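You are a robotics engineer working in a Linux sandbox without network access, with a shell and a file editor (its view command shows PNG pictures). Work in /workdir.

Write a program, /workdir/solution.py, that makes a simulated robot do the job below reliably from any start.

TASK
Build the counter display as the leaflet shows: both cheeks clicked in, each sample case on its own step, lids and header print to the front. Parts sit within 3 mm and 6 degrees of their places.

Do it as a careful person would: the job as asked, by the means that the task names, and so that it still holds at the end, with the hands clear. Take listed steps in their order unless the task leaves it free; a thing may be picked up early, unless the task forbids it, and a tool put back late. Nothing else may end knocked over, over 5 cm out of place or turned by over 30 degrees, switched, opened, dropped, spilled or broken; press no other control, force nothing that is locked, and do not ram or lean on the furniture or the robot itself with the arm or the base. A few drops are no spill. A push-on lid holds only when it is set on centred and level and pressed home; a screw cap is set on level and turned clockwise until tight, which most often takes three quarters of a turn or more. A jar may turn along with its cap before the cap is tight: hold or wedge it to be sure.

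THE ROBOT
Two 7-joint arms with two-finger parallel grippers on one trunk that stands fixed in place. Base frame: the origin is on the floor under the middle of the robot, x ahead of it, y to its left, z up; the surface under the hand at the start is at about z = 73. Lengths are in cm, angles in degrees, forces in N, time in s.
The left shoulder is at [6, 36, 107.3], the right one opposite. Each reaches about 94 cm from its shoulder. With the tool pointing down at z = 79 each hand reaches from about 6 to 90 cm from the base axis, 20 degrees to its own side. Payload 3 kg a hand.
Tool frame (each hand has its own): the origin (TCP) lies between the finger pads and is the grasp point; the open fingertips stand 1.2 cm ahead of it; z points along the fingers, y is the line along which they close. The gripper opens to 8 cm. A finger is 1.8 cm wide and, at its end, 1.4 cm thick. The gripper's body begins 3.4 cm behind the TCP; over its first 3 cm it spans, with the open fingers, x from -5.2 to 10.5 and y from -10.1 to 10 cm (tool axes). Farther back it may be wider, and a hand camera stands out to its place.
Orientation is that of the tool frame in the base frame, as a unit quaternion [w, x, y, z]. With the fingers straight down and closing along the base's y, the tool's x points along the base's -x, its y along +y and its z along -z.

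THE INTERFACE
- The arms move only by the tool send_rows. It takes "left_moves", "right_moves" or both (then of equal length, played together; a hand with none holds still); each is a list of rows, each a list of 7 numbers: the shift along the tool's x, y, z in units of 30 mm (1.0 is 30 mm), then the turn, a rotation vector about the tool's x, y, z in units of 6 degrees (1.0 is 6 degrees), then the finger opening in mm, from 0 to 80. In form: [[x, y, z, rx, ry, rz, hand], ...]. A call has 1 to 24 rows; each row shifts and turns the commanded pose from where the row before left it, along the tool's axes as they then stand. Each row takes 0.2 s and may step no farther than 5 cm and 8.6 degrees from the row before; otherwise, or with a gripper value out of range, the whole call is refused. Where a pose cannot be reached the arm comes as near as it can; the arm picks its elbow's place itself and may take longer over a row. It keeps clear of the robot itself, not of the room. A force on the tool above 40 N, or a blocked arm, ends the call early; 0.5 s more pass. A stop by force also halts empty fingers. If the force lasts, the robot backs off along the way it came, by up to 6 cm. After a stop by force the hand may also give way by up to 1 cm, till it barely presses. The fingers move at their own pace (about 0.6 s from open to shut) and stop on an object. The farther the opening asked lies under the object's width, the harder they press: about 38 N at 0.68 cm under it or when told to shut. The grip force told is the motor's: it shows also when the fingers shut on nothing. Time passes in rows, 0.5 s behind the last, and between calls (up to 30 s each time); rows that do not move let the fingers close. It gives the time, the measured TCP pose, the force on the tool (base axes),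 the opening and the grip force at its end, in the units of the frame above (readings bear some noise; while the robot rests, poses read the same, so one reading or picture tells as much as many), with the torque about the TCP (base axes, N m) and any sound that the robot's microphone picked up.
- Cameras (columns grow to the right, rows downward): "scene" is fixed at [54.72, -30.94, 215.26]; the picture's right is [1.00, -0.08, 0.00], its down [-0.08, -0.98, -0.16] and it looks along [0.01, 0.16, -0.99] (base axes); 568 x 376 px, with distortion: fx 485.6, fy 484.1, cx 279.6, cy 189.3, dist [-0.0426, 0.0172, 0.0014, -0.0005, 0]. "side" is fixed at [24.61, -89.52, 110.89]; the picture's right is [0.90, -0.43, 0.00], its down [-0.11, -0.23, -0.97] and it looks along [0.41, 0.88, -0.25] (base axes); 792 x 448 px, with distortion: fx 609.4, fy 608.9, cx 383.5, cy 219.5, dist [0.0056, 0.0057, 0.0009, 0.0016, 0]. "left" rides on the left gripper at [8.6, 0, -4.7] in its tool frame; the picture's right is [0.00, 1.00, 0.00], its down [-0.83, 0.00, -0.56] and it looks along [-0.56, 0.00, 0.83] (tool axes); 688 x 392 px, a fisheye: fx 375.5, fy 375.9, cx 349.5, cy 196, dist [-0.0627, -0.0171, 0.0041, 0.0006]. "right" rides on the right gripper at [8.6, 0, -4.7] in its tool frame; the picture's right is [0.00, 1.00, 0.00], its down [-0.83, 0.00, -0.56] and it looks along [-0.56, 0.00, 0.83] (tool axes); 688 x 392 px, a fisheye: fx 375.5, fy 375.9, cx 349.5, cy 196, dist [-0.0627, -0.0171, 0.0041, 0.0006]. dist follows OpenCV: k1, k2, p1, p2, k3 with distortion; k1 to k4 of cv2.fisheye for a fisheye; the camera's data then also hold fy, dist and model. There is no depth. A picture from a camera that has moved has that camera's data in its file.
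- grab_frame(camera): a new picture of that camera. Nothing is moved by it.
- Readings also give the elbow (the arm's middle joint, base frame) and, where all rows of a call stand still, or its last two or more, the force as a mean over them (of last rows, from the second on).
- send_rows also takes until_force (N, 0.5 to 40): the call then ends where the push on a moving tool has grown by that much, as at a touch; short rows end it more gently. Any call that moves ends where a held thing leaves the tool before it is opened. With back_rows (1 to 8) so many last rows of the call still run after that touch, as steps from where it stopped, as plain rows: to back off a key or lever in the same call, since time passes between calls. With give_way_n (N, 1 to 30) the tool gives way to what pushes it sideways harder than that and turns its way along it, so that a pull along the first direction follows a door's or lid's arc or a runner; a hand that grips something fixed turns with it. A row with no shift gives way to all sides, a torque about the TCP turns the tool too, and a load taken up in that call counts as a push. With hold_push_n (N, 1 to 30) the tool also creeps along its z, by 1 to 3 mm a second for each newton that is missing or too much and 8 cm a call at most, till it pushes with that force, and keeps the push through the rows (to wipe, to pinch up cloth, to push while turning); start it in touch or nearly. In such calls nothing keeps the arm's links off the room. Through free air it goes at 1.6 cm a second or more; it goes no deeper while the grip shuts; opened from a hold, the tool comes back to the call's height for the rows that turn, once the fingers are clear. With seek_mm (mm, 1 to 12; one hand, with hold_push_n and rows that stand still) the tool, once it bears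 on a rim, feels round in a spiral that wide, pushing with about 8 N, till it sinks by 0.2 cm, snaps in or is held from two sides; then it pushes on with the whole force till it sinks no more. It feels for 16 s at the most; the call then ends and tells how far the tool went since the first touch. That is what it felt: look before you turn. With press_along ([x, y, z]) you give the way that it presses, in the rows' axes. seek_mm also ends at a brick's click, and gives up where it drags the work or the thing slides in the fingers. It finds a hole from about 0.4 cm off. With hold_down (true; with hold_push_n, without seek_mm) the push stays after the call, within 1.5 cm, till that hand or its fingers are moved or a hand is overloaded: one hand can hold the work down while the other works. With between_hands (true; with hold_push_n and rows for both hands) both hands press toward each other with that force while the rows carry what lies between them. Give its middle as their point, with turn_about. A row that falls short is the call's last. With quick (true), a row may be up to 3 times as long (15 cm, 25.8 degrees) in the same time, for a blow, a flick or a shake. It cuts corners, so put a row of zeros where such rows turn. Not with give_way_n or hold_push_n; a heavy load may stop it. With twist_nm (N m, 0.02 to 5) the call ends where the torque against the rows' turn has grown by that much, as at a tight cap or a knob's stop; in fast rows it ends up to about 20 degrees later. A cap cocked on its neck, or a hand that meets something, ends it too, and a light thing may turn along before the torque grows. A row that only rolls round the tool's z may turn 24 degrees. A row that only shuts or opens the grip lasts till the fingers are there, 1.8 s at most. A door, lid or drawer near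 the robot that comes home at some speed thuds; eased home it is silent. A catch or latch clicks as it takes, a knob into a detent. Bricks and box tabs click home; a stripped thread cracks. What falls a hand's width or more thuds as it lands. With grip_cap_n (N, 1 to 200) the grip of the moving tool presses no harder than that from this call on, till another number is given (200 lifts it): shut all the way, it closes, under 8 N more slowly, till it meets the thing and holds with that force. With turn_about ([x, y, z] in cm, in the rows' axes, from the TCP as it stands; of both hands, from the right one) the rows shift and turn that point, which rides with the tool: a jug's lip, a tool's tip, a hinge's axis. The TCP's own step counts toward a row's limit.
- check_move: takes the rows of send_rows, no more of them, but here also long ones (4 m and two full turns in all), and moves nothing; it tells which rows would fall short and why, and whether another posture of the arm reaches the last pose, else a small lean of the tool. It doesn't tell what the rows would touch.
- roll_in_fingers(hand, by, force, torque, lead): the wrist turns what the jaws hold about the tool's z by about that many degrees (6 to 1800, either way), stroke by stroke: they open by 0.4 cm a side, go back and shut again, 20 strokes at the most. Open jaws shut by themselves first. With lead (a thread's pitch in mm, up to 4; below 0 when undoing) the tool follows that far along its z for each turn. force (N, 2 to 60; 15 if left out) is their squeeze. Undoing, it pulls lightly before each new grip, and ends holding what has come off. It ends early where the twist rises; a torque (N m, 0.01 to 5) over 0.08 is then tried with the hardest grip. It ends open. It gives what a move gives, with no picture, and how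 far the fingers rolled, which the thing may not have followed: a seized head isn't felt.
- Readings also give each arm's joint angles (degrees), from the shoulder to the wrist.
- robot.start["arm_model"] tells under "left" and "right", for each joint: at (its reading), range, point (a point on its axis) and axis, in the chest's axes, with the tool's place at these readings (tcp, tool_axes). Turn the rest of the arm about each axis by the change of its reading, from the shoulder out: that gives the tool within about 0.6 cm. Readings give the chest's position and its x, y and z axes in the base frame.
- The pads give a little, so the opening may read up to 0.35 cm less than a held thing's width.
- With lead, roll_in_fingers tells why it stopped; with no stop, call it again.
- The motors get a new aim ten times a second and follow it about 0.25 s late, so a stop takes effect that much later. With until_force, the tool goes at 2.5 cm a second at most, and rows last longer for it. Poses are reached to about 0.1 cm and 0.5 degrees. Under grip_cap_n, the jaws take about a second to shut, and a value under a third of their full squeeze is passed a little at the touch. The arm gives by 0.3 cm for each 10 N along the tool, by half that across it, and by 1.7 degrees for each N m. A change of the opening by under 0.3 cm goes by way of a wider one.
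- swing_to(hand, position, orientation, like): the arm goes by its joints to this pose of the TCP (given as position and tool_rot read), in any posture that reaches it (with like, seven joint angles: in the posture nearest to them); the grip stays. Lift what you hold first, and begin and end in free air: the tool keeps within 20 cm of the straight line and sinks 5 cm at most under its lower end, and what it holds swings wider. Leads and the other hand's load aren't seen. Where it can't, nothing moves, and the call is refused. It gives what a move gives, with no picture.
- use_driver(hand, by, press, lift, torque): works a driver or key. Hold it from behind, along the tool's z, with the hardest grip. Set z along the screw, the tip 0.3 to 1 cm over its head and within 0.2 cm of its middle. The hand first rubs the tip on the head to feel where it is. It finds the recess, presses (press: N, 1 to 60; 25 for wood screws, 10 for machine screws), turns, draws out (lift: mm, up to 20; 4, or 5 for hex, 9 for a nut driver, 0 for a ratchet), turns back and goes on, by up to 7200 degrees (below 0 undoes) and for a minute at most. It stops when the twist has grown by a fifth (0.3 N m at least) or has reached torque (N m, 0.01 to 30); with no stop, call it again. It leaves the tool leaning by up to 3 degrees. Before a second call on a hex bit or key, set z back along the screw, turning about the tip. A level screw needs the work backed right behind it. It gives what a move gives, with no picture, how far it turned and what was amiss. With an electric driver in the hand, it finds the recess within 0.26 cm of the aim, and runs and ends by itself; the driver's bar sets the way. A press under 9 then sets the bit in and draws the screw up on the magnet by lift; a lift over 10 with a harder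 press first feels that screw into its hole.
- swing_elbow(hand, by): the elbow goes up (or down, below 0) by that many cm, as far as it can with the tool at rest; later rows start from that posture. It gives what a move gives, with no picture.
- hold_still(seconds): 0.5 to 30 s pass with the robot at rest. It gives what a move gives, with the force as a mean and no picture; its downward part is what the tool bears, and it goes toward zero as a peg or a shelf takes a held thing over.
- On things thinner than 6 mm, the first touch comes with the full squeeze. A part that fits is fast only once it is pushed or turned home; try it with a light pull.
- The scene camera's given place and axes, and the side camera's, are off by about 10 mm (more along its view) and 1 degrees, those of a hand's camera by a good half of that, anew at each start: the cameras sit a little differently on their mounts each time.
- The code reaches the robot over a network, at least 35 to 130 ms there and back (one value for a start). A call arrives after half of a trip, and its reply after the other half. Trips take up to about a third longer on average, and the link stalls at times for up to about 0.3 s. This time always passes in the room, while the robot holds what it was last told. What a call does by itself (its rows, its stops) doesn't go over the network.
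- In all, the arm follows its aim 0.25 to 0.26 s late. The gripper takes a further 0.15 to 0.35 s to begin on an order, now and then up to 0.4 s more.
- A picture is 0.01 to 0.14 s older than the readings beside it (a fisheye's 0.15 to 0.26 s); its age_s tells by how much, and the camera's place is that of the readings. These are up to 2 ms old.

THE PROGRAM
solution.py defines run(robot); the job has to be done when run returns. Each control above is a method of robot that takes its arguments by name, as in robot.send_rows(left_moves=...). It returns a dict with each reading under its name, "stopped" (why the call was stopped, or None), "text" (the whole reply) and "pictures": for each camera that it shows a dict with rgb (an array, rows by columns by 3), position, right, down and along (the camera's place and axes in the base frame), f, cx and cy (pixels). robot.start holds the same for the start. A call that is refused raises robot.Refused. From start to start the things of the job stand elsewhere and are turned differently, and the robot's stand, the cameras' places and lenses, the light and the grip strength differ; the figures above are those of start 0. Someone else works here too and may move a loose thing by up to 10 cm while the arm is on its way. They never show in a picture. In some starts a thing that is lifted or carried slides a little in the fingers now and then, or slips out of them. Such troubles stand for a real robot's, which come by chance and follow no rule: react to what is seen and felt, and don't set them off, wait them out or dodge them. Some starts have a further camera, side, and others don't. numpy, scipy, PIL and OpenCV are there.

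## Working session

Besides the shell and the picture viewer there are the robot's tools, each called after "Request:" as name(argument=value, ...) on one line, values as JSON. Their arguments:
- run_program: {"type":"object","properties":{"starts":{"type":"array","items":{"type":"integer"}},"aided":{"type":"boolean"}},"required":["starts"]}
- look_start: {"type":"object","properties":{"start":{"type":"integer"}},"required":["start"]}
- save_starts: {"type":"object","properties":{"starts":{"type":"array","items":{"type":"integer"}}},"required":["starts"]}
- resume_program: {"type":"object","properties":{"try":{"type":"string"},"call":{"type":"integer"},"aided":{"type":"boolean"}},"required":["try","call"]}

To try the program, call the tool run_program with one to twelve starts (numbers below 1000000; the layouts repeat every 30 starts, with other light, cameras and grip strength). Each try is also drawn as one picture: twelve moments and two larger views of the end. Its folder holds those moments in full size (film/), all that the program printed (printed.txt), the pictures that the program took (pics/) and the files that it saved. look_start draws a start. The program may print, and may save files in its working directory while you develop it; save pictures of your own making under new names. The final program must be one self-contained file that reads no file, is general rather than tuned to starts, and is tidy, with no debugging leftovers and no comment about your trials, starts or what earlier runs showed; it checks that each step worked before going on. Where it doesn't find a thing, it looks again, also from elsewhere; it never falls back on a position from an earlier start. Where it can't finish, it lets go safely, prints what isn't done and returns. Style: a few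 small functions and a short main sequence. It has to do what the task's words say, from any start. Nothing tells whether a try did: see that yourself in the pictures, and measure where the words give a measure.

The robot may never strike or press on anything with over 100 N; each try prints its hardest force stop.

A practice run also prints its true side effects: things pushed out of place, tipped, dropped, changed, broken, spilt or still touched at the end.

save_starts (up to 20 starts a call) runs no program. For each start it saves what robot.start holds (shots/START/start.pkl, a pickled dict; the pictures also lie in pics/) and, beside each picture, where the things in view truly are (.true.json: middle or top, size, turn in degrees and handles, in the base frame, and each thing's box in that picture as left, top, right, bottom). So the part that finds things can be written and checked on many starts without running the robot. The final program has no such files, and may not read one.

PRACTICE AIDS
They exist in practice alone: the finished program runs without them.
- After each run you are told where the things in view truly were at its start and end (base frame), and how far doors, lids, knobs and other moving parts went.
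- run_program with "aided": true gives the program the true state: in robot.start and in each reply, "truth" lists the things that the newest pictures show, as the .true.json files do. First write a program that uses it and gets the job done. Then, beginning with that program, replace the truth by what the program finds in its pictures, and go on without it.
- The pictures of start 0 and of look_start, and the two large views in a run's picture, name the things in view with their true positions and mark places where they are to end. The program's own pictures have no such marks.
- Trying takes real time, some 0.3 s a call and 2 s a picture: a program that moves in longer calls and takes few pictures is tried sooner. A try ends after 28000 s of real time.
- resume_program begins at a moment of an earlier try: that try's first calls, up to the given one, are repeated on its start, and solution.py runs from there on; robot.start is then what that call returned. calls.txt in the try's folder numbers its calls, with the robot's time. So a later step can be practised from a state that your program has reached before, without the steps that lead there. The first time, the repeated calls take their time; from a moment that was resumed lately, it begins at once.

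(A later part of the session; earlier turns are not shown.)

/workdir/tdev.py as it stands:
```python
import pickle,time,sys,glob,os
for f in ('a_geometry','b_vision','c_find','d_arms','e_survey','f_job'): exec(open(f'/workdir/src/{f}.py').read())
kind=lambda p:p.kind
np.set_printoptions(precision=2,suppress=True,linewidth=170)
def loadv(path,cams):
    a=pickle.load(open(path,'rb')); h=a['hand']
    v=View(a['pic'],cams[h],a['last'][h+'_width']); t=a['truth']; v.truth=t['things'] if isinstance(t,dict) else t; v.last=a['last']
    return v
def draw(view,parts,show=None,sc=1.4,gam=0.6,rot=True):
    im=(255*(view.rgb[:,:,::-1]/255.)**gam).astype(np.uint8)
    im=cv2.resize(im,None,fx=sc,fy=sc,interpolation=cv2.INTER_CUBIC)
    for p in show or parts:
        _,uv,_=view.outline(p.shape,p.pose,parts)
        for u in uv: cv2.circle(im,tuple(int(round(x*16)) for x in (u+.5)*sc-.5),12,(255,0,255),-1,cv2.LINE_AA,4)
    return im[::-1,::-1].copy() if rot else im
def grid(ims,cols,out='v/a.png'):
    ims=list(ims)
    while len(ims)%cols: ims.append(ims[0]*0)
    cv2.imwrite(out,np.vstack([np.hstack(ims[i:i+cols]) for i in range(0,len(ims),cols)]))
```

```bash
cd /workdir; cat src/f_job.py src/z_dev.py; cat build.sh
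```

```text
# ---------------------------------------------------------------- moving a part

# gap: of the fingers around it; rim: how deep its place lies; play: how far it backs off the end wall that
# it has felt (below 0 it keeps leaning on it); rub: the force that takes it down.
Handling = collections.namedtuple("Handling", "gap rim play rub")
HANDLING = {"cheek": Handling(3.0, 1.2, 0.12, 6), "lip": Handling(2.2, 4.5, -0.1, 10),
            "case": Handling(3.5, 5.8, None, 4), "header": Handling(3.0, 6.3, -0.1, 10)}


def grips(bench, part):
    """Hands and their poses on the top edge of a part, the plainest first."""
    own = 1 if apply(inv(bench.foot.pose), part.pose[:3, 3])[1] > 0 else -1
    if part.kind == "cheek":
        return [(bench.arms[own], tool((0, 0.3, 9.2), -90, 15))]
    height = {"lip": 2.9, "case": 7.45, "header": 14.0}[part.kind]
    options = itertools.product((own, -own), (0, 1.25, -1.25, 2.5, -2.5, 3.5, 5.4), range(0, 95, 5))
    return [(bench.arms[side], tool((0, side * offset, height), -90 * side, lean))
            for side, offset, lean in sorted(options, key=lambda o: 6 * (o[0] != own) + abs(o[1]) + o[2] / 6)]


def choose_grip(bench, part, goal, rim):
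    """A hand and grip with which a part can be taken where it is and let down at the goal."""
    shape, others = hand_shape(HANDLING[part.kind].gap), [other for other in bench.parts if other is not part]
    for least, height in ((0.5, 3.5), (0.2, 3.5), (0.2, 2), (0, 1.5)):
        for arm, grip in grips(bench, part):
            start, end = upright(part.pose) @ grip, goal @ grip
            top = up(end, rim + height)
            if (all(arm.reaches(T) for T in (start, up(start, top[2, 3] - start[2, 3]), top, end))
                    and clearance(shape, grip, [Part(part.name, part.shape, np.eye(4))]) > 0.3
                    and all(clearance(shape, up(T, rise), others) > least for T in (start, end) for rise in (0, 2, 5))):
                return arm, grip
    raise Trouble(f"no hand can take the {part.name} to its place")


def pick(bench, arm, part, grip):
    """Grips a part; one that stands on the board is looked at once more from just above."""
    arm.opening = HANDLING[part.kind].gap
    bench.travel(arm, up(upright(part.pose) @ grip, 3.5))
    lean = 5 * (part.kind == "header")
    if part.base is None and track([arm.picture()], bench.parts, part, (0.2, 0.1, 0.01, 0.01, 0.2 + lean / 5, 1),
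                                   (0.6, 0, 0, 0, lean, 2), (0.05, 1, 1, 1, 0.5, 1)) < 0.3:
        raise Trouble(f"the {part.name} is no longer where it was")
    goal = upright(part.pose) @ grip
    arm.go(up(goal, 3.0))
    if arm.feel(goal, 4, 0.5):
        raise Trouble(f"the fingers met something at the {part.name}")
    arm.fingers(0)
    if not 0.5 * part.shape.size[0] < arm.width < part.shape.size[0] + 0.5:
        raise Trouble(f"the fingers missed the {part.name}")
    _, y, z, roll, _, _ = six(grip @ inv(arm.pose) @ part.pose)        # the fingers square up the rest
    arm.load, part.home = part, part.pose
    part.put(arm.pose @ inv(grip) @ pose((0, y, z), (roll, 0, 0)), arm)


def let_go(arm, base=None):
    part, arm.load = arm.load, None
    part.put(part.pose, base)
    arm.fingers(HANDLING[part.kind].gap)
    arm.go(up(arm.aim, 4), 2)


def track_foot(bench, views):
    if track(views, bench.things(), bench.foot, FOOT_PLAY, (1.5, 1.5, 0, 0, 0, 4), (0.15, 0.15, 1, 1, 1, 1), 3) < 0.45:
        raise Trouble("the foot is no longer where it was")


def side_view(bench, arm, part):
    """The free hand's picture of a part, slantwise from the front; both hands also find the foot anew."""
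    cheek = part.kind == "cheek"
    frame = pose(apply(part.pose, (0, 4 * cheek, 3)), (0, 0, heading(bench.foot.pose)))
    view = bench.look(bench.arms[-arm.side], frame, (0, 0, 0), 28, arm.side * (40 + 20 * cheek), 28, shy=True)
    track_foot(bench, [view, arm.picture()])
    return view


def gauge(bench, arm):
    """Measures how the load lies in the fingers."""
    view = side_view(bench, arm, arm.load)
    if track([view], bench.things(), arm.load, IN_FINGERS, (0, 1.5, 3, 9, 0, 0), (1, 0.1, 0.1, 1.5, 1, 1)) < 0.4:
        raise Trouble(f"the {arm.load.name} cannot be made out in the fingers")


def hover(bench, arm, place):
    """Carries the load over its place, a cheek a little beside the steps."""
    part = arm.load
    aside = 1.3 * np.sign(place[1, 3]) * (part.kind == "cheek")
    poses = [bench.foot.pose @ pose((0, aside, HANDLING[part.kind].rim + height)) @ place @ inv(part.local)
             for height in (3.5, 2.5, 1.5)]
    arm.go(up(arm.aim, 2), 0.7)
    bench.travel(arm, next((T for T in poses if arm.reaches(T)), poses[-1]))


def enter(arm, home):
    """Dips the load's near corner into the opening, feels for the end wall and levels it there."""
    part, (_, rim, play, _) = arm.load, HANDLING[arm.load.kind]
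    near, half = np.sign(apply(inv(part.local), MOUNT[:3, 3])[1]), part.shape.size[1] / 2
    tilt = math.degrees(0.6 / half)

    def hand(outward, height, tilt):
        corner = pose((0, near * (half + outward), rim + height), (-near * tilt, 0, 0))
        return home @ corner @ pose((0, -near * half, 0)) @ inv(part.local)

    arm.settle(hand(-0.45, 0.7, tilt))
    if arm.feel(hand(-0.45, -0.6, tilt), 3):
        return False
    arm.feel(hand(0.45, -0.6, tilt), 3, 0.08)
    outward = near * apply(inv(home) @ part.pose, (0, near * half, 0))[1] - half
    arm.feel(hand(max(outward - play, -0.05), -0.6, 0), 5, angle=1)
    return apply(inv(home) @ part.pose, (0, -near * half, 0))[2] < rim - 0.3


def slot_in(arm, home):
    """Lets a plate down into its slots, and presses a cheek until it snaps; tells whether that worked."""
    part, snaps = arm.load, arm.snaps
    if not enter(arm, home):
        return False
    arm.lower(part.pose[2, 3] - home[2, 3] + 0.6, HANDLING[part.kind].rub)
    if part.kind != "cheek":
        return part.pose[2, 3] - home[2, 3] < 0.35
    for force in (18, 26):
        if arm.snaps == snaps and part.pose[2, 3] - home[2, 3] < 0.6:
            arm.lower(1.4, force, 0.15)
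    return arm.snaps > snaps


def set_down(arm, home):
    """Stands a case on its step, again and again until it is right on the spot; tells whether it got down."""
    part = arm.load
    arm.settle(up(home, min(part.pose[2, 3] - home[2, 3], HANDLING["case"].rim + 1)) @ inv(part.local))
    arm.lower(part.pose[2, 3] - home[2, 3] + 1, HANDLING["case"].rub)
    height = part.pose[2, 3] - home[2, 3]
    for _ in range(8):
        if height > 3 or norm(part.pose[:2, 3] - home[:2, 3]) < 0.08:
            break
        arm.go(up(home, height + 0.35) @ inv(part.local))
        arm.feel(up(home, height - 0.6) @ inv(part.local), HANDLING["case"].rub, 0.2)
    return height < 3


def insert(bench, arm, place):
    """Takes the load to its place; a case that already stands on its step is only shifted."""
    part = arm.load
    if part.kind == "case" and norm(part.pose[:3, 3] - apply(bench.foot.pose, place[:3, 3])) < 1:
        arm.go(up(arm.aim, 0.35))
        return set_down(arm, bench.foot.pose @ place)
    for _ in range(4):
        hover(bench, arm, place)
        gauge(bench, arm)
        if (set_down if part.kind == "case" else slot_in)(arm, bench.foot.pose @ place):
            return
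    raise Trouble(f"the {part.name} does not go in")


def sits_right(bench, arm, part, place):
    """Looks whether a part that has been let go sits in its place."""
    part.put(bench.foot.pose @ place, bench.foot)
    if part.kind == "case":
        view = bench.look(arm, part.pose, (0, 0, 5), 24, 0, 5)
        track_foot(bench, [view])
        seen = track([view], bench.things(), part, ON_STEP, (0.6, 0.5, 0, 0, 0, 2), (0.1, 0.1, 1, 1, 1, 1))
    else:
        seen = track([side_view(bench, arm, part)], bench.things(), part, SEATED, (0, 0, 2, 4, 0, 0), (1, 1, 0.1, 1, 1, 1))
    if seen < 0.35:
        part.put(part.pose)
        raise Trouble(f"the {part.name} is not to be seen in its place")
    miss = six(inv(place) @ part.local)
    if part.kind == "case":
        return norm(miss[:2]) < 0.19 and abs(miss[5]) < 4
    if part.kind == "cheek" or (abs(miss[2]) < 0.3 and abs(miss[3]) < 3):
        part.local = place
    return part.local is place


def put_back(bench, arm):
    """Sets the load down where it was taken from."""
    goal = upright(arm.load.home) @ inv(arm.load.local)
    bench.travel(arm, up(goal, 5))
    arm.settle(up(goal, 3))
    arm.lower(4, 4)
    let_go(arm)


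def recover(bench, part):
    """Frees the hands after a failed step and looks for the part again."""
    for arm in bench.arms.values():
        if arm.load:
            put_back(bench, arm)
        elif arm.opening < 8:
            arm.fingers(HANDLING[part.kind].gap)
            arm.go(up(arm.aim, 4), 2)
    relocate(bench, part)


def relocate(bench, part):
    if abs(apply(inv(bench.foot.pose), part.pose[:3, 3])[1]) < 1:
        return
    if part.kind == "case":
        return survey_cases(bench, [other for other in bench.parts if other.kind == "case" and other.base is None])
    raise Trouble(f"the {part.name} was not found")


def install(bench, part, place):
    for _ in range(6):
        try:
            if part.kind == "case" and part.base is None:
                read_face(bench, part)
            arm, grip = choose_grip(bench, part, bench.foot.pose @ place, HANDLING[part.kind].rim)
            pick(bench, arm, part, grip)
            insert(bench, arm, place)
            let_go(arm, bench.foot)
            if sits_right(bench, arm, part, place):
                return
        except Trouble as trouble:
            print(trouble)
            recover(bench, part)
    raise Trouble(f"the {part.name} could not be put in")


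def slide_header(bench, header):
    """Slides the header along its holder, out of the hand's way to the lips."""
    goal = pose(bench.foot.pose[:3, 1] * -7) @ upright(header.pose)
    arm, grip = choose_grip(bench, header, goal, 0)
    pick(bench, arm, header, grip)
    arm.go(up(arm.aim, 0.15))
    arm.go(up(goal, 0.15) @ inv(header.local), 1)
    arm.lower(0.6, 3)
    let_go(arm)


def run(robot):
    bench = Bench(robot)
    cheeks, overview = survey_foot(bench)
    lips, header = survey_plates(bench, overview)
    read_face(bench, header)
    cases = [Part(f"{colour} case", CASE) for colour in COLOURS]
    survey_cases(bench, cases)
    for cheek, side in zip(cheeks, (1, -1)):
        install(bench, cheek, pose((0, side * 7, 0.6), (0, 0, 90)))
    slide_header(bench, header)
    for step in range(5):
        install(bench, lips.pop(), pose((4 * step - 10, 0, 1.8 + 2 * step)))
    for step, case in enumerate(cases):
        install(bench, case, pose((4 * step - 8, 0, 1.8 + 2 * step)))
    install(bench, header, pose((10, 0, 9.8)))
    for arm in bench.arms.values():
        bench.park(arm)


# ---------------------------------------------------------------- DEV ONLY
import pickle, sys, traceback, time
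np.set_printoptions(precision=2, suppress=True, linewidth=200)
D = dict(n=0, truth={}, bench=None, log=[])
kind = lambda p: p.kind
def log(*a):
    D['log'].append(' '.join(str(x) for x in a)); open('log.txt', 'a').write(D['log'][-1] + '\n')
def caller():
    return '/'.join(f.name for f in traceback.extract_stack() if f.name in ('survey_foot','survey_plates','survey_cases','read_face','pick','gauge','sits_right','slide_header','insert','relocate','recover','put_back','enter','set_down'))
def state():
    b = D['bench']
    return [(p.name, p.pose, p.base.name if p.base is not None else None) for p in b.parts], {a.name: (a.pose, a.width, a.camera.local) for a in b.arms.values()}
def picture(self):
    self.read(self.robot.hold_still(seconds=0.5)); self.check_load()
    r = self.robot.grab_frame(camera=self.name)
    t = r.get('truth') or []
    t = t['things'] if isinstance(t, dict) else t
    D['last_truth'] = t
    D['n'] += 1
    pickle.dump(dict(pic=r['pictures'][self.name], hand=self.name, last={k: v for k, v in self.reply.items() if k not in ('pictures', 'truth')}, truth=t, state=state(), tag=caller()), open('p%03d.pkl' % D['n'], 'wb'))
    log('pic', D['n'], self.name, caller(), 't', self.reply['t'])
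    v = View(r['pictures'][self.name], self.camera, self.width); v.truth = t; v.n = D['n']
    return v
Arm.picture = picture
_send = Arm.send
def send(self, poses, **o):
    try:
        return _send(self, poses, **o)
    finally:
        logsend(self, poses, o)
def logsend(self, poses, o):
    q = self.reply
    extra = [l for l in q['text'].split('\n') if not l.startswith(('left_', 'right_', 'chest', 't:', 'stops so far', 'left joints', 'right joints'))]
    log('   ', self.name[0], caller(), len(poses), o or '', self.pose[:3, 3], 'e', np.r_[self.pose[:3, 3] - poses[-1][:3, 3], six(self.pose @ inv(poses[-1]))[3:]], 'F', q[self.name + '_ft_force'], q[self.name + '_ft_torque'], 'w', self.width, 't', q['t'], [e[:150].replace('the force on the tool changed by as much as was asked','touch').split('; the commanded')[0] for e in extra] or '')
Arm.send = send
def true_error(part, views):
    key = {'case': part.name.split()[0] + ' sample', 'foot': 'foot', 'lip': 'lip'}.get(kind(part), part.name)
    c = apply(part.pose, (0, 0, {'case': 4, 'foot': 4.9, 'lip': 1.9, 'header': 7.6, 'cheek': 7.8}[kind(part)]))
    if kind(part) == 'cheek': c = c + part.pose[:3, 0] * (-0.2 if 'left' in part.name else 0.2)
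    ts = [t for v in views for t in getattr(v, 'truth', []) if key in t['name']]
    if not ts: return None
    t = min(ts, key=lambda t: norm(c - t['centre']))
    return np.r_[c - t['centre'], (heading(part.pose) - t['yaw']) % 90 if 0 else (heading(part.pose) - t['yaw'] + 45) % 90 - 45, t['tilt']]
_fit = fit
def fit(views, parts, free, reaches=(6, 4, 2.5, 2)):
    before = {p: p.local for p in free}
    _fit(views, parts, free, reaches)
    for p in free:
        if isinstance(p, Part):
            log('  fit', caller(), p.name, [getattr(v,'n',0) for v in views], 'moved', six(inv(before[p]) @ p.local), 'err', true_error(p, views), 'sup', np.array([support([v], parts, p) for v in views]))
_search = search
def search(views, parts, part, *a):
    before = part.local
    _search(views, parts, part, *a)
    log('  search', part.name, 'moved', six(inv(before) @ part.local))
_track = track
def track(views, parts, part, *a):
    before = part.local
    r = _track(views, parts, part, *a)
    log('TRACK', caller(), part.name, 'moved', six(inv(before) @ part.local), 'err', true_error(part, views), 'sup %.2f' % r)
    return r
_print = print
def print(*a):
    _print(*a, '| pic', D['n']); log('PRINT', *a)
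_choose = choose_grip
def choose_grip(bench, part, *a, **k):
    t0 = time.process_time()
    arm, grip = _choose(bench, part, *a, **k)
    log('GRIP', part.name, arm.name, grip[:3, 3], 'lean', round(math.degrees(math.acos(min(1, -grip[2, 2])))), 'cpu %.1f' % (time.process_time() - t0))
    return arm, grip
_pc = print_contrast
def print_contrast(view, part, parts):
    r = _pc(view, part, parts); log('  contrast', part.name, r); return r
_init = Bench.__init__
def init(self, robot):
    _init(self, robot); D['bench'] = self
Bench.__init__ = init
_run = run
def run(robot):
    try:
        _run(robot)
    except Exception as e:
        log(traceback.format_exc()); print('EXC', repr(e), caller(), D['n'])
    print('t', D['bench'].arms[1].reply['t'], 'pics', D['n'], 'cpu %.0f' % time.process_time())
cd /workdir
if [ "$1" = final ]; then cat src/[a-y]_*.py > solution.py; else cat src/[a-z]_*.py > solution.py; fi
python -m pyflakes solution.py 2>/dev/null; python -c "import ast;ast.parse(open('solution.py').read())"; wc -l solution.py
```

```bash
cd /workdir; cat lv.py; cat show.py; cat t11.py; ls runs; ls runs/010_start2 | head -30; for s in 2 3 5 7 8 10 11 12 13 14; do echo == $s; cat runs/010_start$s/printed.txt | cut -c1-160; done
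```

```text
import sys,re
# lv.py run from to [filter-regex]
run=sys.argv[1]; a=int(sys.argv[2]); b=int(sys.argv[3]); f=sys.argv[4] if len(sys.argv)>4 else '.'
n=0
for l in open(f'runs/{run}/log.txt'):
    if l.startswith('pic '): n=int(l.split()[1]); continue
    if not a<=n<=b or re.match(r'  File|Traceback|    [a-z_]{2}|\s*[~^]',l): continue
    l=re.sub(r' +',' ',l.strip()).replace('[ ','[').replace(' ]',']').replace('. ',' ').replace('.]',']').replace('-0 ','0 ').replace('-0]','0]').replace(', ',' ').replace("{'until_force': ",'{').replace('insert/gauge','gauge')
    l=re.sub(r"'stopped in row \d+ \(\w+ hand\): ","'",l)
    l=re.sub(r'(?<![0-9])0\.','.',l)
    if re.search(f,l): print(n,l[:230])
# show.py run cols scale n1 n2 ... : pictures with the outlines as the program believed them when taken
from tdev import *
def shape_of(n):
    k=n.split()[-1]
    return {'foot':FOOT,'lip':LIP,'case':CASE,'header':HEADER}.get(k) or cheek_shape(1 if 'left' in n else -1)
def load(run,n,later=0):
    a=pickle.load(open(f'runs/{run}/p{n:03d}.pkl','rb')); ps,arms=a['state']
    cam=Camera(); cam.local=arms[a['hand']][2]
    v=View(a['pic'],cam,a['last'][a['hand']+'_width']); v.truth=a['truth']; v.last=a['last']; v.tag=a['tag']; v.n=n
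    A={h:Part(h,hand_shape(round(w,1)),T) for h,(T,w,c) in arms.items()}
    for h in A: A[h].camera=cam if h==a['hand'] else None
    P=[Part(nm,shape_of(nm),T) for nm,T,b in ps]
    for p,(nm,T,b) in zip(P,ps):
        if b: p.put(T,P[0] if b=='foot' else A[b])
    return v,P,A
if __name__=='__main__':
    ims=[]
    for n in sys.argv[4:]:
        run=sys.argv[1]
        if ':' in n: run,n=n.split(':')
        plain=n.endswith('p'); v,P,A=load(run,int(n.rstrip('p')))
        im=draw(v,[] if plain else P+[x for x in A.values() if x.camera is None],sc=float(sys.argv[3]))
        cv2.putText(im,f'{run} {n} {v.tag}',(5,15),0,.5,(0,255,255)); ims.append(im)
    grid(ims,int(sys.argv[2]))
# t11.py cols scale run:n:key[:halfw:halfh] ... crops around a part, with and without the outline at its TRUE pose
from show import *
def true_pose(v,p):
    key={'case':p.name.split()[0]+' sample','foot':'foot','lip':'lip'}.get(kind(p),p.name)
    off=np.array([(-0.2 if 'left' in p.name else 0.2) if kind(p)=='cheek' else 0,0,{'case':4,'foot':4.9,'lip':1.9,'header':7.6,'cheek':7.8}[kind(p)]])
    c=apply(p.pose,off); ts=[t for t in v.truth if key in t['name']]
    if not ts: return p.pose
    t=min(ts,key=lambda t:norm(c-t['centre']))
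    return pose(np.array(t['centre'])-c)@p.pose
if __name__=='__main__':
  ims=[];sc=float(sys.argv[2])
  for a in sys.argv[3:]:
    run,n,key,*wh=a.split(':'); w,h=map(int,wh) if wh else (130,100)
    v,P,A=load(run,int(n.rstrip('p'))); c=[p for p in P if key in p.name]; p=([q for q in c if q.base in A.values()] or c)[0]
    p.put(true_pose(v,p))
    im=draw(v,P+[x for x in A.values() if x.camera is None],[p],sc=sc,rot=False) if not n.endswith('p') else draw(v,[],sc=sc,rot=False)
    u=v.project(apply(p.pose,p.shape.middle)); u=np.clip(u,(w,h),(688-w,392-h))
    x0,y0=int((u[0]-w)*sc),int((u[1]-h)*sc)
    ims.append(cv2.resize(im[y0:y0+int(2*h*sc),x0:x0+int(2*w*sc)][::-1,::-1],(int(260*sc),int(200*sc))))
  grid(ims,int(sys.argv[1]))
005_start4
006_start15
006_start16
006_start2
006_start22
006_start23
006_start7
008_start0
008_start1
008_start14
008_start22
008_start23
008_start28
009_start0
009_start14
009_start17
009_start23
009_start28
009_start9
010_start10
010_start11
010_start12
010_start13
010_start14
010_start2
010_start3
010_start5
010_start7
010_start8
calls.txt
film
film.png
log.txt
p001.pkl
p002.pkl
p003.pkl
p004.pkl
p005.pkl
p006.pkl
p007.pkl
p008.pkl
p009.pkl
p010.pkl
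p011.pkl
p012.pkl
p013.pkl
p014.pkl
p015.pkl
p016.pkl
p017.pkl
p018.pkl
p019.pkl
p020.pkl
p021.pkl
p022.pkl
p023.pkl
p024.pkl
p025.pkl
p026.pkl
== 2
the foot is no longer where it was | pic 81
the fingers met something at the green case | pic 81
the fingers met something at the green case | pic 81
the fingers met something at the green case | pic 81
the fingers met something at the green case | pic 81
the fingers met something at the green case | pic 81
EXC Trouble('the green case could not be put in')  81 | pic 81
t 722.9 pics 81 cpu 113 | pic 81
== 3
the red case slipped out of the right hand | pic 64
the foot is no longer where it was | pic 93
EXC Trouble('the header was not found')  93 | pic 93
t 821.1 pics 93 cpu 126 | pic 93
== 5
the foot is no longer where it was | pic 77
the fingers met something at the green case | pic 77
the fingers met something at the green case | pic 77
the fingers met something at the green case | pic 77
the fingers met something at the green case | pic 77
the fingers met something at the green case | pic 77
EXC Trouble('the green case could not be put in')  77 | pic 77
t 684.6 pics 77 cpu 112 | pic 77
== 7
the blue case slipped out of the right hand | pic 78
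the blue case slipped out of the right hand | pic 83
EXC Trouble('the blue case was not found')  86 | pic 86
t 685.6 pics 86 cpu 107 | pic 86
== 8
the fingers met something at the yellow case | pic 74
the fingers met something at the yellow case | pic 74
the fingers met something at the yellow case | pic 74
EXC Trouble('the yellow case could not be put in')  74 | pic 74
t 661.3 pics 74 cpu 100 | pic 74
== 10
the foot is no longer where it was | pic 77
the fingers met something at the green case | pic 77
the fingers met something at the green case | pic 77
the fingers met something at the green case | pic 77
the fingers met something at the green case | pic 77
the fingers met something at the green case | pic 77
EXC Trouble('the green case could not be put in')  77 | pic 77
t 678.5 pics 77 cpu 106 | pic 77
== 11
the lip does not go in | pic 39
EXC Trouble('the left hand was stopped: stopped in row 1 (left hand): the force on the tool passed its limit at 49 N (the readings are from after the stop); the
t 318.3 pics 39 cpu 53 | pic 39
== 12
the red case slipped out of the right hand | pic 62
the fingers met something at the green case | pic 80
the fingers met something at the green case | pic 80
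the fingers met something at the green case | pic 80
the fingers met something at the green case | pic 80
the fingers met something at the green case | pic 80
EXC Trouble('the green case could not be put in')  80 | pic 80
t 683.0 pics 80 cpu 111 | pic 80
== 13
t 810.4 pics 89 cpu 121 | pic 89
== 14
the fingers met something at the yellow case | pic 74
the fingers met something at the yellow case | pic 74
the fingers met something at the yellow case | pic 74
the fingers met something at the yellow case | pic 74
the fingers met something at the yellow case | pic 74
EXC Trouble('the yellow case could not be put in')  74 | pic 74
t 655.9 pics 74 cpu 104 | pic 74
```

```bash
cd /workdir; for s in 2 3 5 7 8 10 12 13 14; do echo == $s; python lv.py 010_start$s 55 99 'TRACK.*sits_right|contrast'; done | sed 's/TRACK //; s/sits_right//' | cut -c1-150
```

```text
== 2
56  foot moved [-.01 .06 0 0 0 .1] err [-.06 -.02 0 -.11 0] sup .83
56  lip moved [.01 0 .04 -.01 -.04 -.01] err [-.05 -.09 .04 -.13 0] sup .85
61  foot moved [.03 .02 0 0 0 .11] err [-.07 -.11 0 -.05 0] sup .79
61  lip moved [0 .07 -.16 1.91 0 .03] err [.03 -.11 -.16 -.02 0] sup .74
62 contrast black case 5.120997
66  foot moved [0 .02 0 0 0 .23] err [-.04 -.06 0 .08 0] sup .87
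66  black case moved [.04 -.09 0 0 0 .23] err [.1 0 0 .31 0] sup .78
67 contrast red case 8.630768
71  foot moved [.03 .03 0 0 0 .06] err [-.01 -.04 0 -.04 0] sup .87
71  red case moved [.05 .01 0 0 0 .05] err [.14 .01 0 1 0] sup .72
72 contrast yellow case 2.5516226
76  foot moved [.07 .04 0 0 0 .02] err [.01 -.07 0 -.04 0] sup .85
76  yellow case moved [0 -.14 0 0 0 .3] err [.11 .08 0 .26 0] sup .69
77 contrast green case 8.453188
81  foot moved [-.53 -.75 0 0 0 3.06] err [-.62 -.85 0 2.99 0] sup .36
== 3
57  foot moved [.01 .07 0 0 0 .15] err [-.02 .06 0 -.06 0] sup .83
57  lip moved [.01 0 .1 .07 -.07 -.03] err [-.01 -.05 .1 -.1 0] sup .81
58 contrast black case 5.7926364
62  foot moved [.01 .06 0 0 0 -.06] err [.04 .12 0 -.1 0] sup .88
62  black case moved [.11 -.05 0 0 0 .08] err [.05 .12 0 -.02 0] sup .81
63 contrast red case 8.093767
68 contrast red case 1.1267996
72  foot moved [.04 .06 0 0 0 0] err [.08 .14 0 -.17 0] sup .89
72  red case moved [-.13 .16 0 0 0 1.05] err [-.15 .08 0 .88 0] sup .72
73  foot moved [-.06 -.06 0 0 0 .25] err [.01 .08 0 .08 0] sup .83
73  red case moved [-.12 .07 0 0 0 -.75] err [-.2 .02 0 .33 0] sup .70
74 contrast yellow case 7.770343
78  foot moved [.06 .09 0 0 0 -.08] err [.07 .12 0 -.07 0] sup .89
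78  yellow case moved [.04 .06 0 0 0 .15] err [.12 .09 0 .08 0] sup .76
79 contrast green case 5.0793295
83  foot moved [.06 .05 0 0 0 -.1] err [.07 .08 0 -.14 0] sup .88
83  green case moved [.03 -.02 0 0 0 -.44] err [.1 .09 0 .42 0] sup .71
84 contrast blue case 7.4658666
88  foot moved [.05 .07 0 0 0 -.09] err [.05 .14 0 -.31 0] sup .88
88  blue case moved [.02 .03 0 0 0 -.32] err [.07 .08 0 -.63 0] sup .78
== 5
55  foot moved [.01 .06 0 0 0 .04] err [-.11 -.08 0 -.15 0] sup .91
55  lip moved [0 0 .05 -.23 0 .03] err [-.1 -.09 .05 -.12 0] sup .79
56 contrast black case 5.089648
60  foot moved [.02 0 0 0 0 .12] err [-.01 -.05 0 .02 0] sup .88
60  black case moved [.05 -.02 0 0 0 .03] err [-.06 -.08 0 .04 0] sup .68
61 contrast red case 6.117641
65  foot moved [.03 -.01 0 0 0 .04] err [-.03 -.07 0 -.05 0] sup .84
65  red case moved [.1 -.07 0 0 0 -.04] err [-.02 -.03 0 -.09 0] sup .70
66 contrast yellow case 5.498616
70  foot moved [-.19 1.2 0 0 0 -.07] err [-.24 1.13 0 -.19 0] sup .46
70  yellow case moved [.18 -.42 0 0 0 -1.62] err [.04 .81 0 -1.81 0] sup .60
71  foot moved [.03 -1.24 0 0 0 -.87] err [-.11 -.21 0 -1.06 0] sup .65
71  yellow case moved [-.13 .42 0 0 0 1.46] err [.06 -.08 0 .4 0] sup .72
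72  foot moved [.08 .13 0 0 0 .85] err [-.03 -.08 0 -.21 0] sup .80
72  yellow case moved [.01 -.02 0 0 0 -.8] err [.07 .01 0 -.01 0] sup .73
73 contrast green case 7.6921244
77  foot moved [-.68 1.18 0 0 0 -4.11] err [-.79 1.08 0 -3.91 0] sup .38
== 7
55  foot moved [-.01 -.01 0 0 0 .01] err [-.06 .08 0 -.37 0] sup .90
55  lip moved [.01 0 .09 -.34 -.04 .08] err [-.05 .06 .08 -.29 0] sup .78
56 contrast black case 1.8784388
60  foot moved [-.03 .04 0 0 0 .09] err [-.09 .12 0 -.26 0] sup .88
60  black case moved [.04 .18 0 0 0 .45] err [-.15 .03 0 .19 0] sup .68
61 contrast red case 7.1238027
65  foot moved [-.02 .05 0 0 0 .07] err [-.06 .14 0 -.31 0] sup .88
65  red case moved [.03 .03 0 0 0 .19] err [-.04 .09 0 -.12 0] sup .81
66 contrast yellow case .91692466
70  foot moved [.25 -.45 0 0 0 -3.2] err [.2 -.37 0 -3.57 0] sup .53
70  yellow case moved [-.27 .49 0 0 0 2.92] err [-.05 .13 0 -.65 0] sup .75
71  foot moved [-.16 -.01 0 0 0 .78] err [-.16 -.27 0 -1.79 0] sup .61
71  yellow case moved [.08 -.1 0 0 0 -.05] err [-.09 .02 0 .16 0] sup .80
72 contrast green case 5.832481
76  foot moved [-.06 .04 0 0 0 -.06] err [-.1 .05 0 -.08 0] sup .77
76  green case moved [-.12 .07 0 0 0 .12] err [-.12 .05 0 .04 0] sup .79
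77 contrast blue case 9.441439
82 contrast blue case 9.179271
== 8
57  foot moved [-.05 .06 0 0 0 .11] err [-.13 .09 0 .03 0] sup .78
57  lip moved [0 0 0 -.05 -.01 .01] err [-.03 -.01 0 .04 0] sup .84
58 contrast black case 4.2724895
62  foot moved [-.06 .01 0 0 0 -.09] err [-.14 .11 0 -.1 0] sup .91
62  black case moved [.03 -.01 0 0 0 -.17] err [-.11 .05 0 -.27 0] sup .76
63 contrast red case 6.373325
67  foot moved [-.05 -.01 0 0 0 -.08] err [-.12 .12 0 -.15 0] sup .91
67  red case moved [.09 -.02 0 0 0 0] err [-.03 .08 0 -.16 0] sup .70
68 contrast yellow case 5.329811
72  foot moved [-.02 .04 0 0 0 -.04] err [-.15 .15 0 -.18 0] sup .88
72  yellow case moved [.19 .17 0 0 0 -.46] err [.04 .11 0 .36 0] sup .72
73  foot moved [.07 -.1 0 0 0 .22] err [-.08 .05 0 .03 0] sup .81
73  yellow case moved [-.2 .06 0 0 0 -.06] err [-.07 .01 0 -.03 0] sup .74
74  foot moved [1.47 .11 0 0 0 .73] err [1.39 .13 0 .76 0] sup .63
74  yellow case moved [.55 -.14 0 0 0 -2.31] err [2.04 -.11 0 -1.54 0] sup .64
== 10
57  foot moved [.07 .02 0 0 0 -.03] err [.04 -.1 0 .06 0] sup .73
57  lip moved [0 0 0 -.09 .05 .01] err [.04 -.09 0 .07 0] sup .71
58 contrast black case 3.8071873
62  foot moved [.04 .05 0 0 0 .19] err [.05 -.03 0 .19 0] sup .78
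62  black case moved [.08 .01 0 0 0 .2] err [.03 0 0 .39 0] sup .67
63 contrast red case 5.6377363
67  foot moved [.05 .05 0 0 0 -.01] err [.04 -.04 0 .06 0] sup .80
67  red case moved [.01 -.05 0 0 0 .21] err [.05 -.02 0 .27 0] sup .71
68 contrast yellow case 5.757127
72  foot moved [.11 .06 0 0 0 -.1] err [.07 -.02 0 .01 0] sup .81
72  yellow case moved [.12 -.03 0 0 0 .05] err [.18 .05 0 .06 0] sup .71
73 contrast green case 5.898751
77  foot moved [-.38 -1.19 0 0 0 3.91] err [-.51 -1.25 0 4.05 0] sup .33
== 12
55  foot moved [-.02 .05 0 0 0 .16] err [.01 .08 0 -.17 0] sup .87
55  lip moved [0 0 -.02 -.05 -.01 -.01] err [.01 -.04 -.02 -.18 0] sup .77
56 contrast black case 6.08857
60  foot moved [0 .06 0 0 0 .09] err [-.04 .08 0 -.05 0] sup .87
60  black case moved [.1 -.02 0 0 0 -.05] err [.16 .06 0 -.1 0] sup .75
61 contrast red case 6.3020787
66 contrast red case 6.204383
70  foot moved [-.04 .07 0 0 0 -.02] err [-.06 .11 0 -.16 0] sup .88
70  red case moved [.04 -.01 0 0 0 -.29] err [-.02 .12 0 -.45 0] sup .67
71 contrast yellow case 7.5509405
75  foot moved [-.01 .08 0 0 0 -.09] err [-.04 .11 0 -.28 0] sup .84
75  yellow case moved [.07 -.1 0 0 0 .06] err [.03 .11 0 -.22 0] sup .76
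76 contrast green case 5.5352306
80  foot moved [-1.36 .39 0 0 0 .15] err [-1.4 .47 0 -.05 0] sup .46
80  green case moved [-.6 -.06 0 0 0 -1.29] err [-2 .4 0 -1.34 0] sup .61
== 13
57  foot moved [0 .01 0 0 0 .01] err [-.06 -.06 0 .62 0] sup .89
57  lip moved [.01 0 .02 -.1 -.1 0] err [.04 -.1 .02 -.37 0] sup .81
58 contrast black case 7.9483557
62  foot moved [-.01 .08 0 0 0 .1] err [-.04 .06 0 .71 0] sup .90
62  black case moved [.25 .06 0 0 0 -.14] err [.11 .06 0 -.42 0] sup .65
63  foot moved [-.05 -.03 0 0 0 0] err [-.08 .03 0 .71 0] sup .81
63  black case moved [-.04 0 0 0 0 .27] err [.28 -.03 0 1.98 0] sup .64
64 contrast red case 7.238185
68  foot moved [.02 .06 0 0 0 .01] err [-.03 .03 0 .51 0] sup .85
68  red case moved [0 -.02 0 0 0 -.11] err [.07 .04 0 .4 0] sup .77
69 contrast yellow case 3.8582134
73  foot moved [.02 .07 0 0 0 -.08] err [-.05 .01 0 .5 0] sup .82
73  yellow case moved [.21 -.09 0 0 0 .13] err [.06 .02 0 .64 0] sup .77
74  foot moved [.03 .04 0 0 0 .08] err [-.02 .05 0 .58 0] sup .85
74  yellow case moved [0 .04 0 0 0 -.22] err [.09 .09 0 .36 0] sup .75
75 contrast green case 5.144294
79  foot moved [-.16 -1.24 0 0 0 -2.7] err [-.24 -1.28 0 -2.2 0] sup .49
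79  green case moved [.14 -.04 0 0 0 2.18] err [-.01 -1.45 0 -.02 0] sup .53
80 contrast blue case 5.9554057
84  foot moved [.05 .03 0 0 0 .07] err [-.03 0 0 .53 0] sup .78
84  blue case moved [-.04 -.07 0 0 0 .15] err [.03 .07 0 -.32 0] sup .73
89  foot moved [-.04 .03 0 0 0 .04] err [-.13 -.05 0 .81 0] sup .77
89  header moved [.01 .02 -.05 -.27 .17 -.49] err [0 .07 -.05 .32 0] sup .87
== 14
59  foot moved [.02 .02 0 0 0 .09] err [-.08 -.09 0 .05 0] sup .89
59  lip moved [.01 0 .01 .03 -.03 -.03] err [.03 -.09 .01 .03 0] sup .82
60 contrast black case 5.0445075
64  foot moved [.03 0 0 0 0 .11] err [-.03 0 0 .16 0] sup .83
64  black case moved [.12 -.1 0 0 0 .15] err [.09 -.01 0 .32 0] sup .76
65 contrast red case 7.2908115
69  foot moved [0 0 0 0 0 .09] err [-.03 -.01 0 .08 0] sup .81
69  red case moved [.12 -.07 0 0 0 -.07] err [.09 .01 0 .01 0] sup .68
70 contrast yellow case 6.4440427
74  foot moved [1.19 .32 0 0 0 1.81] err [1.06 .27 0 1.89 0] sup .50
74  yellow case moved [.15 .42 0 0 0 -2.12] err [1.4 .7 0 -.22 0] sup .48
```

```bash
cd /workdir; python lv.py 010_start3 63 64 '^(r|l) |PRINT|GRIP'; echo; python lv.py 010_start12 61 62 '^(r|l) |PRINT|GRIP'; echo;  python lv.py 010_start7 77 83 '^(r|l) |PRINT|GRIP'
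```

```text
63 GRIP red case right [0 0 7.45] lean 0 cpu .9
63 r pick 13 [77.81 -37.83 85.11] e [.05 -.04 -.04 .08 -.08 .23] F [-.7 -.6 .0] [.08 .0 -.02] w 3.54 t 507.2
64 r pick 1 [77.71 -37.71 84.64] e [.06 .02 -.01 -.16 0 -.15] F [.1 -.2 .8] [-.04 -.03 .0] w 3.54 t 509.6
64 r pick 6 {4} [77.61 -37.68 81.68] e [-.04 .05 .03 -.16 0 -.07] F [-1.0 .0 .4] [-.05 -.04 .02] w 3.54 t 511.3
64 r pick 4 [77.64 -37.68 81.7] e [.01 .02 .03 -.06 0 -.03] F [-1.0 -.3 1.1] [.0 .02 .0] w 2.44 t 513.3
64 r insert 3 [77.61 -37.69 83.64] e [-.02 0 -.05 -.03 0 -.01] F [.1 .7 -1.1] [-.03 .0 .02] w 2.44 t 514.5
64 r insert 5 [77.58 -37.74 100.1] e [-.04 -.05 -.06 -.09 .08 0] F [-.5 .2 .2] [.0 .01 .01] w 2.44 t 516.6
64 r insert 8 [67.56 -16.88 100.36] e [3.72 -7.93 .2 .24 .24 -.36] F [-1.3 .9 -.2] [-.07 -.07 .01] w .0 t 518.6 ['heard: thud' 'the held thing left the tool']
64 PRINT the red case slipped out of the right hand
64 r recover 4 [67.6 -17.04 100.33] e [.04 -.16 -.03 -.08 -.08 0] F [-1.0 .9 .3] [.04 .0 .0] w 3.49 t 520.6
64 r recover 2 [67.56 -17.11 104.37] e [-.02 -.13 .03 -.03 -.03 0] F [.2 -.7 -.9] [-.03 .03 -.01] w 3.49 t 521.6
64 r recover/relocate/survey_cases 12 [58.75 -37.76 102.42] e [.04 -.05 -.02 -.01 -.34 -.15] F [-.5 .2 -1.0] [.0 .01 .03] w 8.01 t 524.7
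64 r recover/relocate/survey_cases 1 [58.67 -37.65 99.5] e [-.04 .06 .06 .18 .26 -.05] F [.0 .8 .6] [.01 -.03 .0] w 8.01 t 525.5

61 GRIP red case right [0 0 7.45] lean 0 cpu .9
61 r pick 13 [77.76 -37.69 85.16] e [.03 .02 .01 .08 .08 .11] F [-.5 -.2 .5] [-.02 .01 -.01] w 3.49 t 501.1
62 r pick 1 [77.75 -37.72 84.67] e [.07 .06 .02 .08 .08 .14] F [.3 .2 .0] [.0 .0 -.01] w 3.49 t 503.6
62 r pick 7 {4} [77.69 -37.83 81.64] e [.01 -.05 -.01 .08 .08 .14] F [-.7 -.2 .4] [.0 .02 .01] w 3.49 t 505.6
62 r pick 4 [77.71 -37.82 81.68] e [.03 -.01 .03 -.38 -.2 -.11] F [-.1 -.3 .5] [-.02 -.04 .0] w 2.45 t 507.5
62 r insert 3 [77.74 -37.76 83.62] e [.04 .06 -.05 -.15 -.08 -.04] F [-.2 .4 .7] [-.01 .04 .01] w .0 t 508.7
62 PRINT the red case slipped out of the right hand
62 r recover 4 [77.74 -37.76 83.63] e [.02 .02 -.01 -.06 -.03 -.02] F [.8 .0 .5] [.03 -.01 .03] w 3.49 t 510.7
62 r recover 2 [77.69 -37.9 87.63] e [-.04 -.13 0 -.02 -.01 -.01] F [.2 -.2 -.9] [.02 -.01 -.02] w 3.49 t 511.7
62 r recover/relocate/survey_cases 12 [59.01 -38.18 99.47] e [-.25 -.16 .03 .53 -.05 .02] F [-.4 -.4 -.1] [.03 .0 .02] w 8.01 t 514.7

77 GRIP blue case right [0 0 7.45] lean 5 cpu 1.0
77 r pick 13 [57.69 -36.32 85.12] e [.08 -.15 -.03 .06 .03 -.04] F [.4 -.7 .0] [.0 -.01 .01] w 3.55 t 699.6
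78 r pick 1 [57.6 -36.26 84.73] e [-.04 -.03 .08 .15 -.03 -.08] F [.3 -.4 .7] [.01 -.03 .02] w 3.55 t 701.9
78 r pick 7 {4} [57.6 -36.08 81.75] e [-.04 .15 .1 .15 -.03 -.08] F [-.6 1.1 .1] [.03 -.02 -.01] w 3.55 t 703.9
78 r pick 4 [57.59 -36.1 81.76] e [-.03 .04 .05 -.3 .27 -.02] F [.0 -.5 .1] [.0 .03 .01] w 2.43 t 705.6
78 r insert 3 [57.64 -36.24 83.84] e [.04 -.12 .1 -.26 -.07 -.01] F [.5 -.4 -.5] [-.01 -.02 .03] w .0 t 706.9
78 PRINT the blue case slipped out of the right hand
78 r recover 4 [57.63 -36.24 83.83] e [.01 -.05 .03 -.1 -.03 -.01] F [-.5 -.3 .1] [.0 -.01 .01] w 3.5 t 708.7
78 r recover 2 [57.58 -36.29 87.78] e [-.05 -.07 -.04 -.06 .15 0] F [1.0 .4 -.4] [.01 .03 .01] w 3.5 t 709.7
78 r recover/relocate/survey_cases 15 [63.36 -37.85 99.36] e [-.02 .14 -.08 .22 -.2 .05] F [-.5 .4 -1.4] [.01 .0 -.01] w 7.95 t 713.4
79 r recover/relocate/survey_cases 13 [60 -37.28 97.03] e [.03 -.02 .01 -.11 .09 .16] F [-.5 -.3 .2] [-.02 -.03 .02] w 7.95 t 717.8
80 r recover/relocate/survey_cases 4 [76.08 -37.51 96.91] e [.12 .06 -.11 -.04 .28 -.12] F [-.2 .1 -.1] [-.03 .01 .02] w 7.95 t 720.4
81 r read_face 13 [54.88 -37 89.37] e [-.13 -.08 -.12 .27 -.31 -.17] F [.2 .1 -.2] [.0 .02 -.02] w 7.95 t 726.2
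82 GRIP blue case right [0 0 7.45] lean 5 cpu 1.2
82 r pick 13 [57.67 -36.24 85.21] e [.01 .01 .06 -.07 -.16 .41] F [.2 .1 .1] [-.02 .02 .0] w 3.57 t 732.4
83 r pick 1 [57.61 -36.31 84.67] e [-.07 -.02 .02 .2 .23 -.32] F [-.1 .3 .8] [-.03 -.03 .03] w 3.57 t 734.8
83 r pick 7 {4} [57.72 -36.26 81.65] e [.04 .03 0 -.01 -.05 -.01] F [.2 1.0 1.0] [.0 .0 -.01] w 3.57 t 736.8
83 r pick 4 [57.72 -36.25 81.65] e [.02 .02 0 0 -.02 -.01] F [-.5 .2 .5] [-.03 .0 .02] w 2.44 t 738.4
83 r insert 3 [57.65 -36.25 83.68] e [-.06 .01 .03 0 -.01 0] F [.5 -.4 -.7] [.02 .03 .01] w 2.44 t 739.6
83 r insert 5 [57.72 -36.18 101.82] e [.04 .07 .15 0 0 0] F [-.8 .3 .2] [-.01 -.01 -.01] w .03 t 742.0 ['heard: thud' 'the held thing left the tool']
83 PRINT the blue case slipped out of the right hand
83 r recover 4 [57.72 -36.18 101.81] e [0 0 -.01 0 0 0] F [-.1 -.5 -.5] [.01 .0 .01] w 3.5 t 743.9
83 r recover 2 [57.68 -36.24 105.9] e [-.04 -.06 .09 0 0 0] F [-.2 -.5 -.4] [-.01 .03 -.02] w 3.5 t 744.8
83 r recover/relocate/survey_cases 17 [67.15 -37.34 104.25] e [.06 .06 -.17 -.15 .08 .19] F [.8 -.5 -.7] [.02 -.02 .02] w 7.98 t 748.9
83 r recover/relocate/survey_cases 2 [67 -37.5 99.87] e [-.09 -.1 -.05 -.07 .09 -.06] F [.4 .2 -.1] [-.01 .0 .01] w 7.98 t 749.9
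```

```bash
cd /workdir; for r in runs/008_* runs/009_*; do echo == $r; cat $r/printed.txt | cut -c1-140 | head -5; done; grep -l "left the tool" runs/*/log.txt; for r in 008_start14 009_start14; do echo $r; python lv.py $r 0 200 'left the tool|thud|slipped'; done; echo; for r in runs/008_* runs/009_* runs/010_*; do python lv.py $(basename $r) 0 200 'TRACK.*gauge.* (left cheek|right cheek|lip|case|header) moved' | awk -v r=$(basename $r) '{ s=$0; sub(/.*moved \[/,"",s); sub(/\].*/,"",s); split(s,a," "); if (a[2]>0.3||a[2]<-0.3||a[3]>0.3||a[3]<-0.3||a[4]>2||a[4]<-2) print r, $0 }'; done | cut -c1-170
```

```text
== runs/008_start0
EXC Trouble('the right cheek does not go in')  30
t 176.0 pics 30 cpu 41
== runs/008_start1
EXC Trouble('the lip does not go in')  57
t 380.2 pics 57 cpu 56
== runs/008_start14
EXC Trouble('the right hand did not get there: out of reach')  38
t 243.7 pics 38 cpu 44
== runs/008_start22
EXC Trouble('the lip does not go in')  47
t 305.2 pics 47 cpu 52
== runs/008_start23
EXC Trouble('the left hand did not get there: out of reach')  59
t 413.5 pics 59 cpu 56
== runs/008_start28
EXC Trouble('the header is no longer where it was')  87
t 583.8 pics 87 cpu 73
== runs/009_start0
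t 762.1 pics 92 cpu 153 | pic 92
== runs/009_start14
the red case does not go in | pic 73
EXC Trouble('the red case slipped out of the right hand')  73 | pic 73
t 598.1 pics 73 cpu 127 | pic 73
== runs/009_start17
t 769.8 pics 92 cpu 158 | pic 92
== runs/009_start23
the yellow case does not sit right | pic 81
t 968.1 pics 105 cpu 171 | pic 105
== runs/009_start28
the red case does not go in | pic 71
t 880.6 pics 103 cpu 178 | pic 103
== runs/009_start9
t 807.0 pics 96 cpu 158 | pic 96
runs/010_start3/log.txt
runs/010_start7/log.txt
008_start14
009_start14
73 <run_path>.Trouble: the red case slipped out of the right hand
73 PRINT EXC Trouble('the red case slipped out of the right hand') 73

009_start17 90 TRACK gauge header moved [.01 -.37 .03 -.02 .02 -.06] err [-.03 .07 -.01 -.14 0] sup .93
009_start23 103 TRACK gauge header moved [0 -.32 -.06 .09 .06 -.07] err [-.01 .14 .03 .27 0] sup .88
009_start28 65 TRACK gauge red case moved [.01 .17 .38 2.08 .01 .04] err [-.05 .06 .36 -.56 0] sup .69
009_start28 101 TRACK gauge header moved [.01 -.39 -.04 -.25 .03 .01] err [-.02 .16 .01 .31 1] sup .87
010_start11 35 TRACK gauge lip moved [0 -.26 .23 -5.34 0 -.01] err [-.01 -.08 .07 -.18 5] sup .82
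010_start11 37 TRACK gauge lip moved [0 -.24 .21 -4.83 0 0] err [.01 -.08 .02 .15 5] sup .76
010_start11 39 TRACK gauge lip moved [0 -.22 .32 -5.65 -.01 -.01] err [-.02 -.09 .07 -.66 5] sup .77
010_start12 69 TRACK gauge red case moved [0 .08 -.62 .28 -.01 -.01] err [-.01 .07 .07 .15 0] sup .81
010_start12 74 TRACK gauge yellow case moved [0 .12 -1.54 .54 0 -.01] err [-.01 .1 .01 -.01 0] sup .79
010_start13 87 TRACK gauge header moved [.02 -.43 .03 -.2 .01 -.12] err [0 .13 .11 -.61 0] sup .89
010_start14 42 TRACK gauge lip moved [0 .35 .04 -.42 0 -.01] err [-.05 .2 .08 .15 0] sup .83
010_start14 63 TRACK gauge black case moved [0 .02 -.49 -.49 0 .01] err [.01 .03 .07 .17 0] sup .73
010_start2 65 TRACK gauge black case moved [0 .08 .33 .17 .01 .03] err [-.01 0 .28 0 0] sup .79
010_start2 70 TRACK gauge red case moved [0 -.03 -.46 .05 -.01 -.02] err [0 .05 .02 -.04 0] sup .85
010_start3 50 TRACK gauge lip moved [0 .12 -.47 .98 0 .01] err [-.01 .02 .08 -.29 1] sup .78
010_start3 87 TRACK gauge blue case moved [0 0 -1.42 -.66 -.02 -.02] err [-.02 -.01 .07 -.32 0] sup .78
010_start3 91 TRACK gauge header moved [.02 -.53 -.13 -.12 .03 -.07] err [.07 .06 .12 -.51 0] sup .85
010_start7 59 TRACK gauge black case moved [0 0 .38 -.19 -.02 -.03] err [-.01 -.1 .32 -.12 1] sup .79
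```

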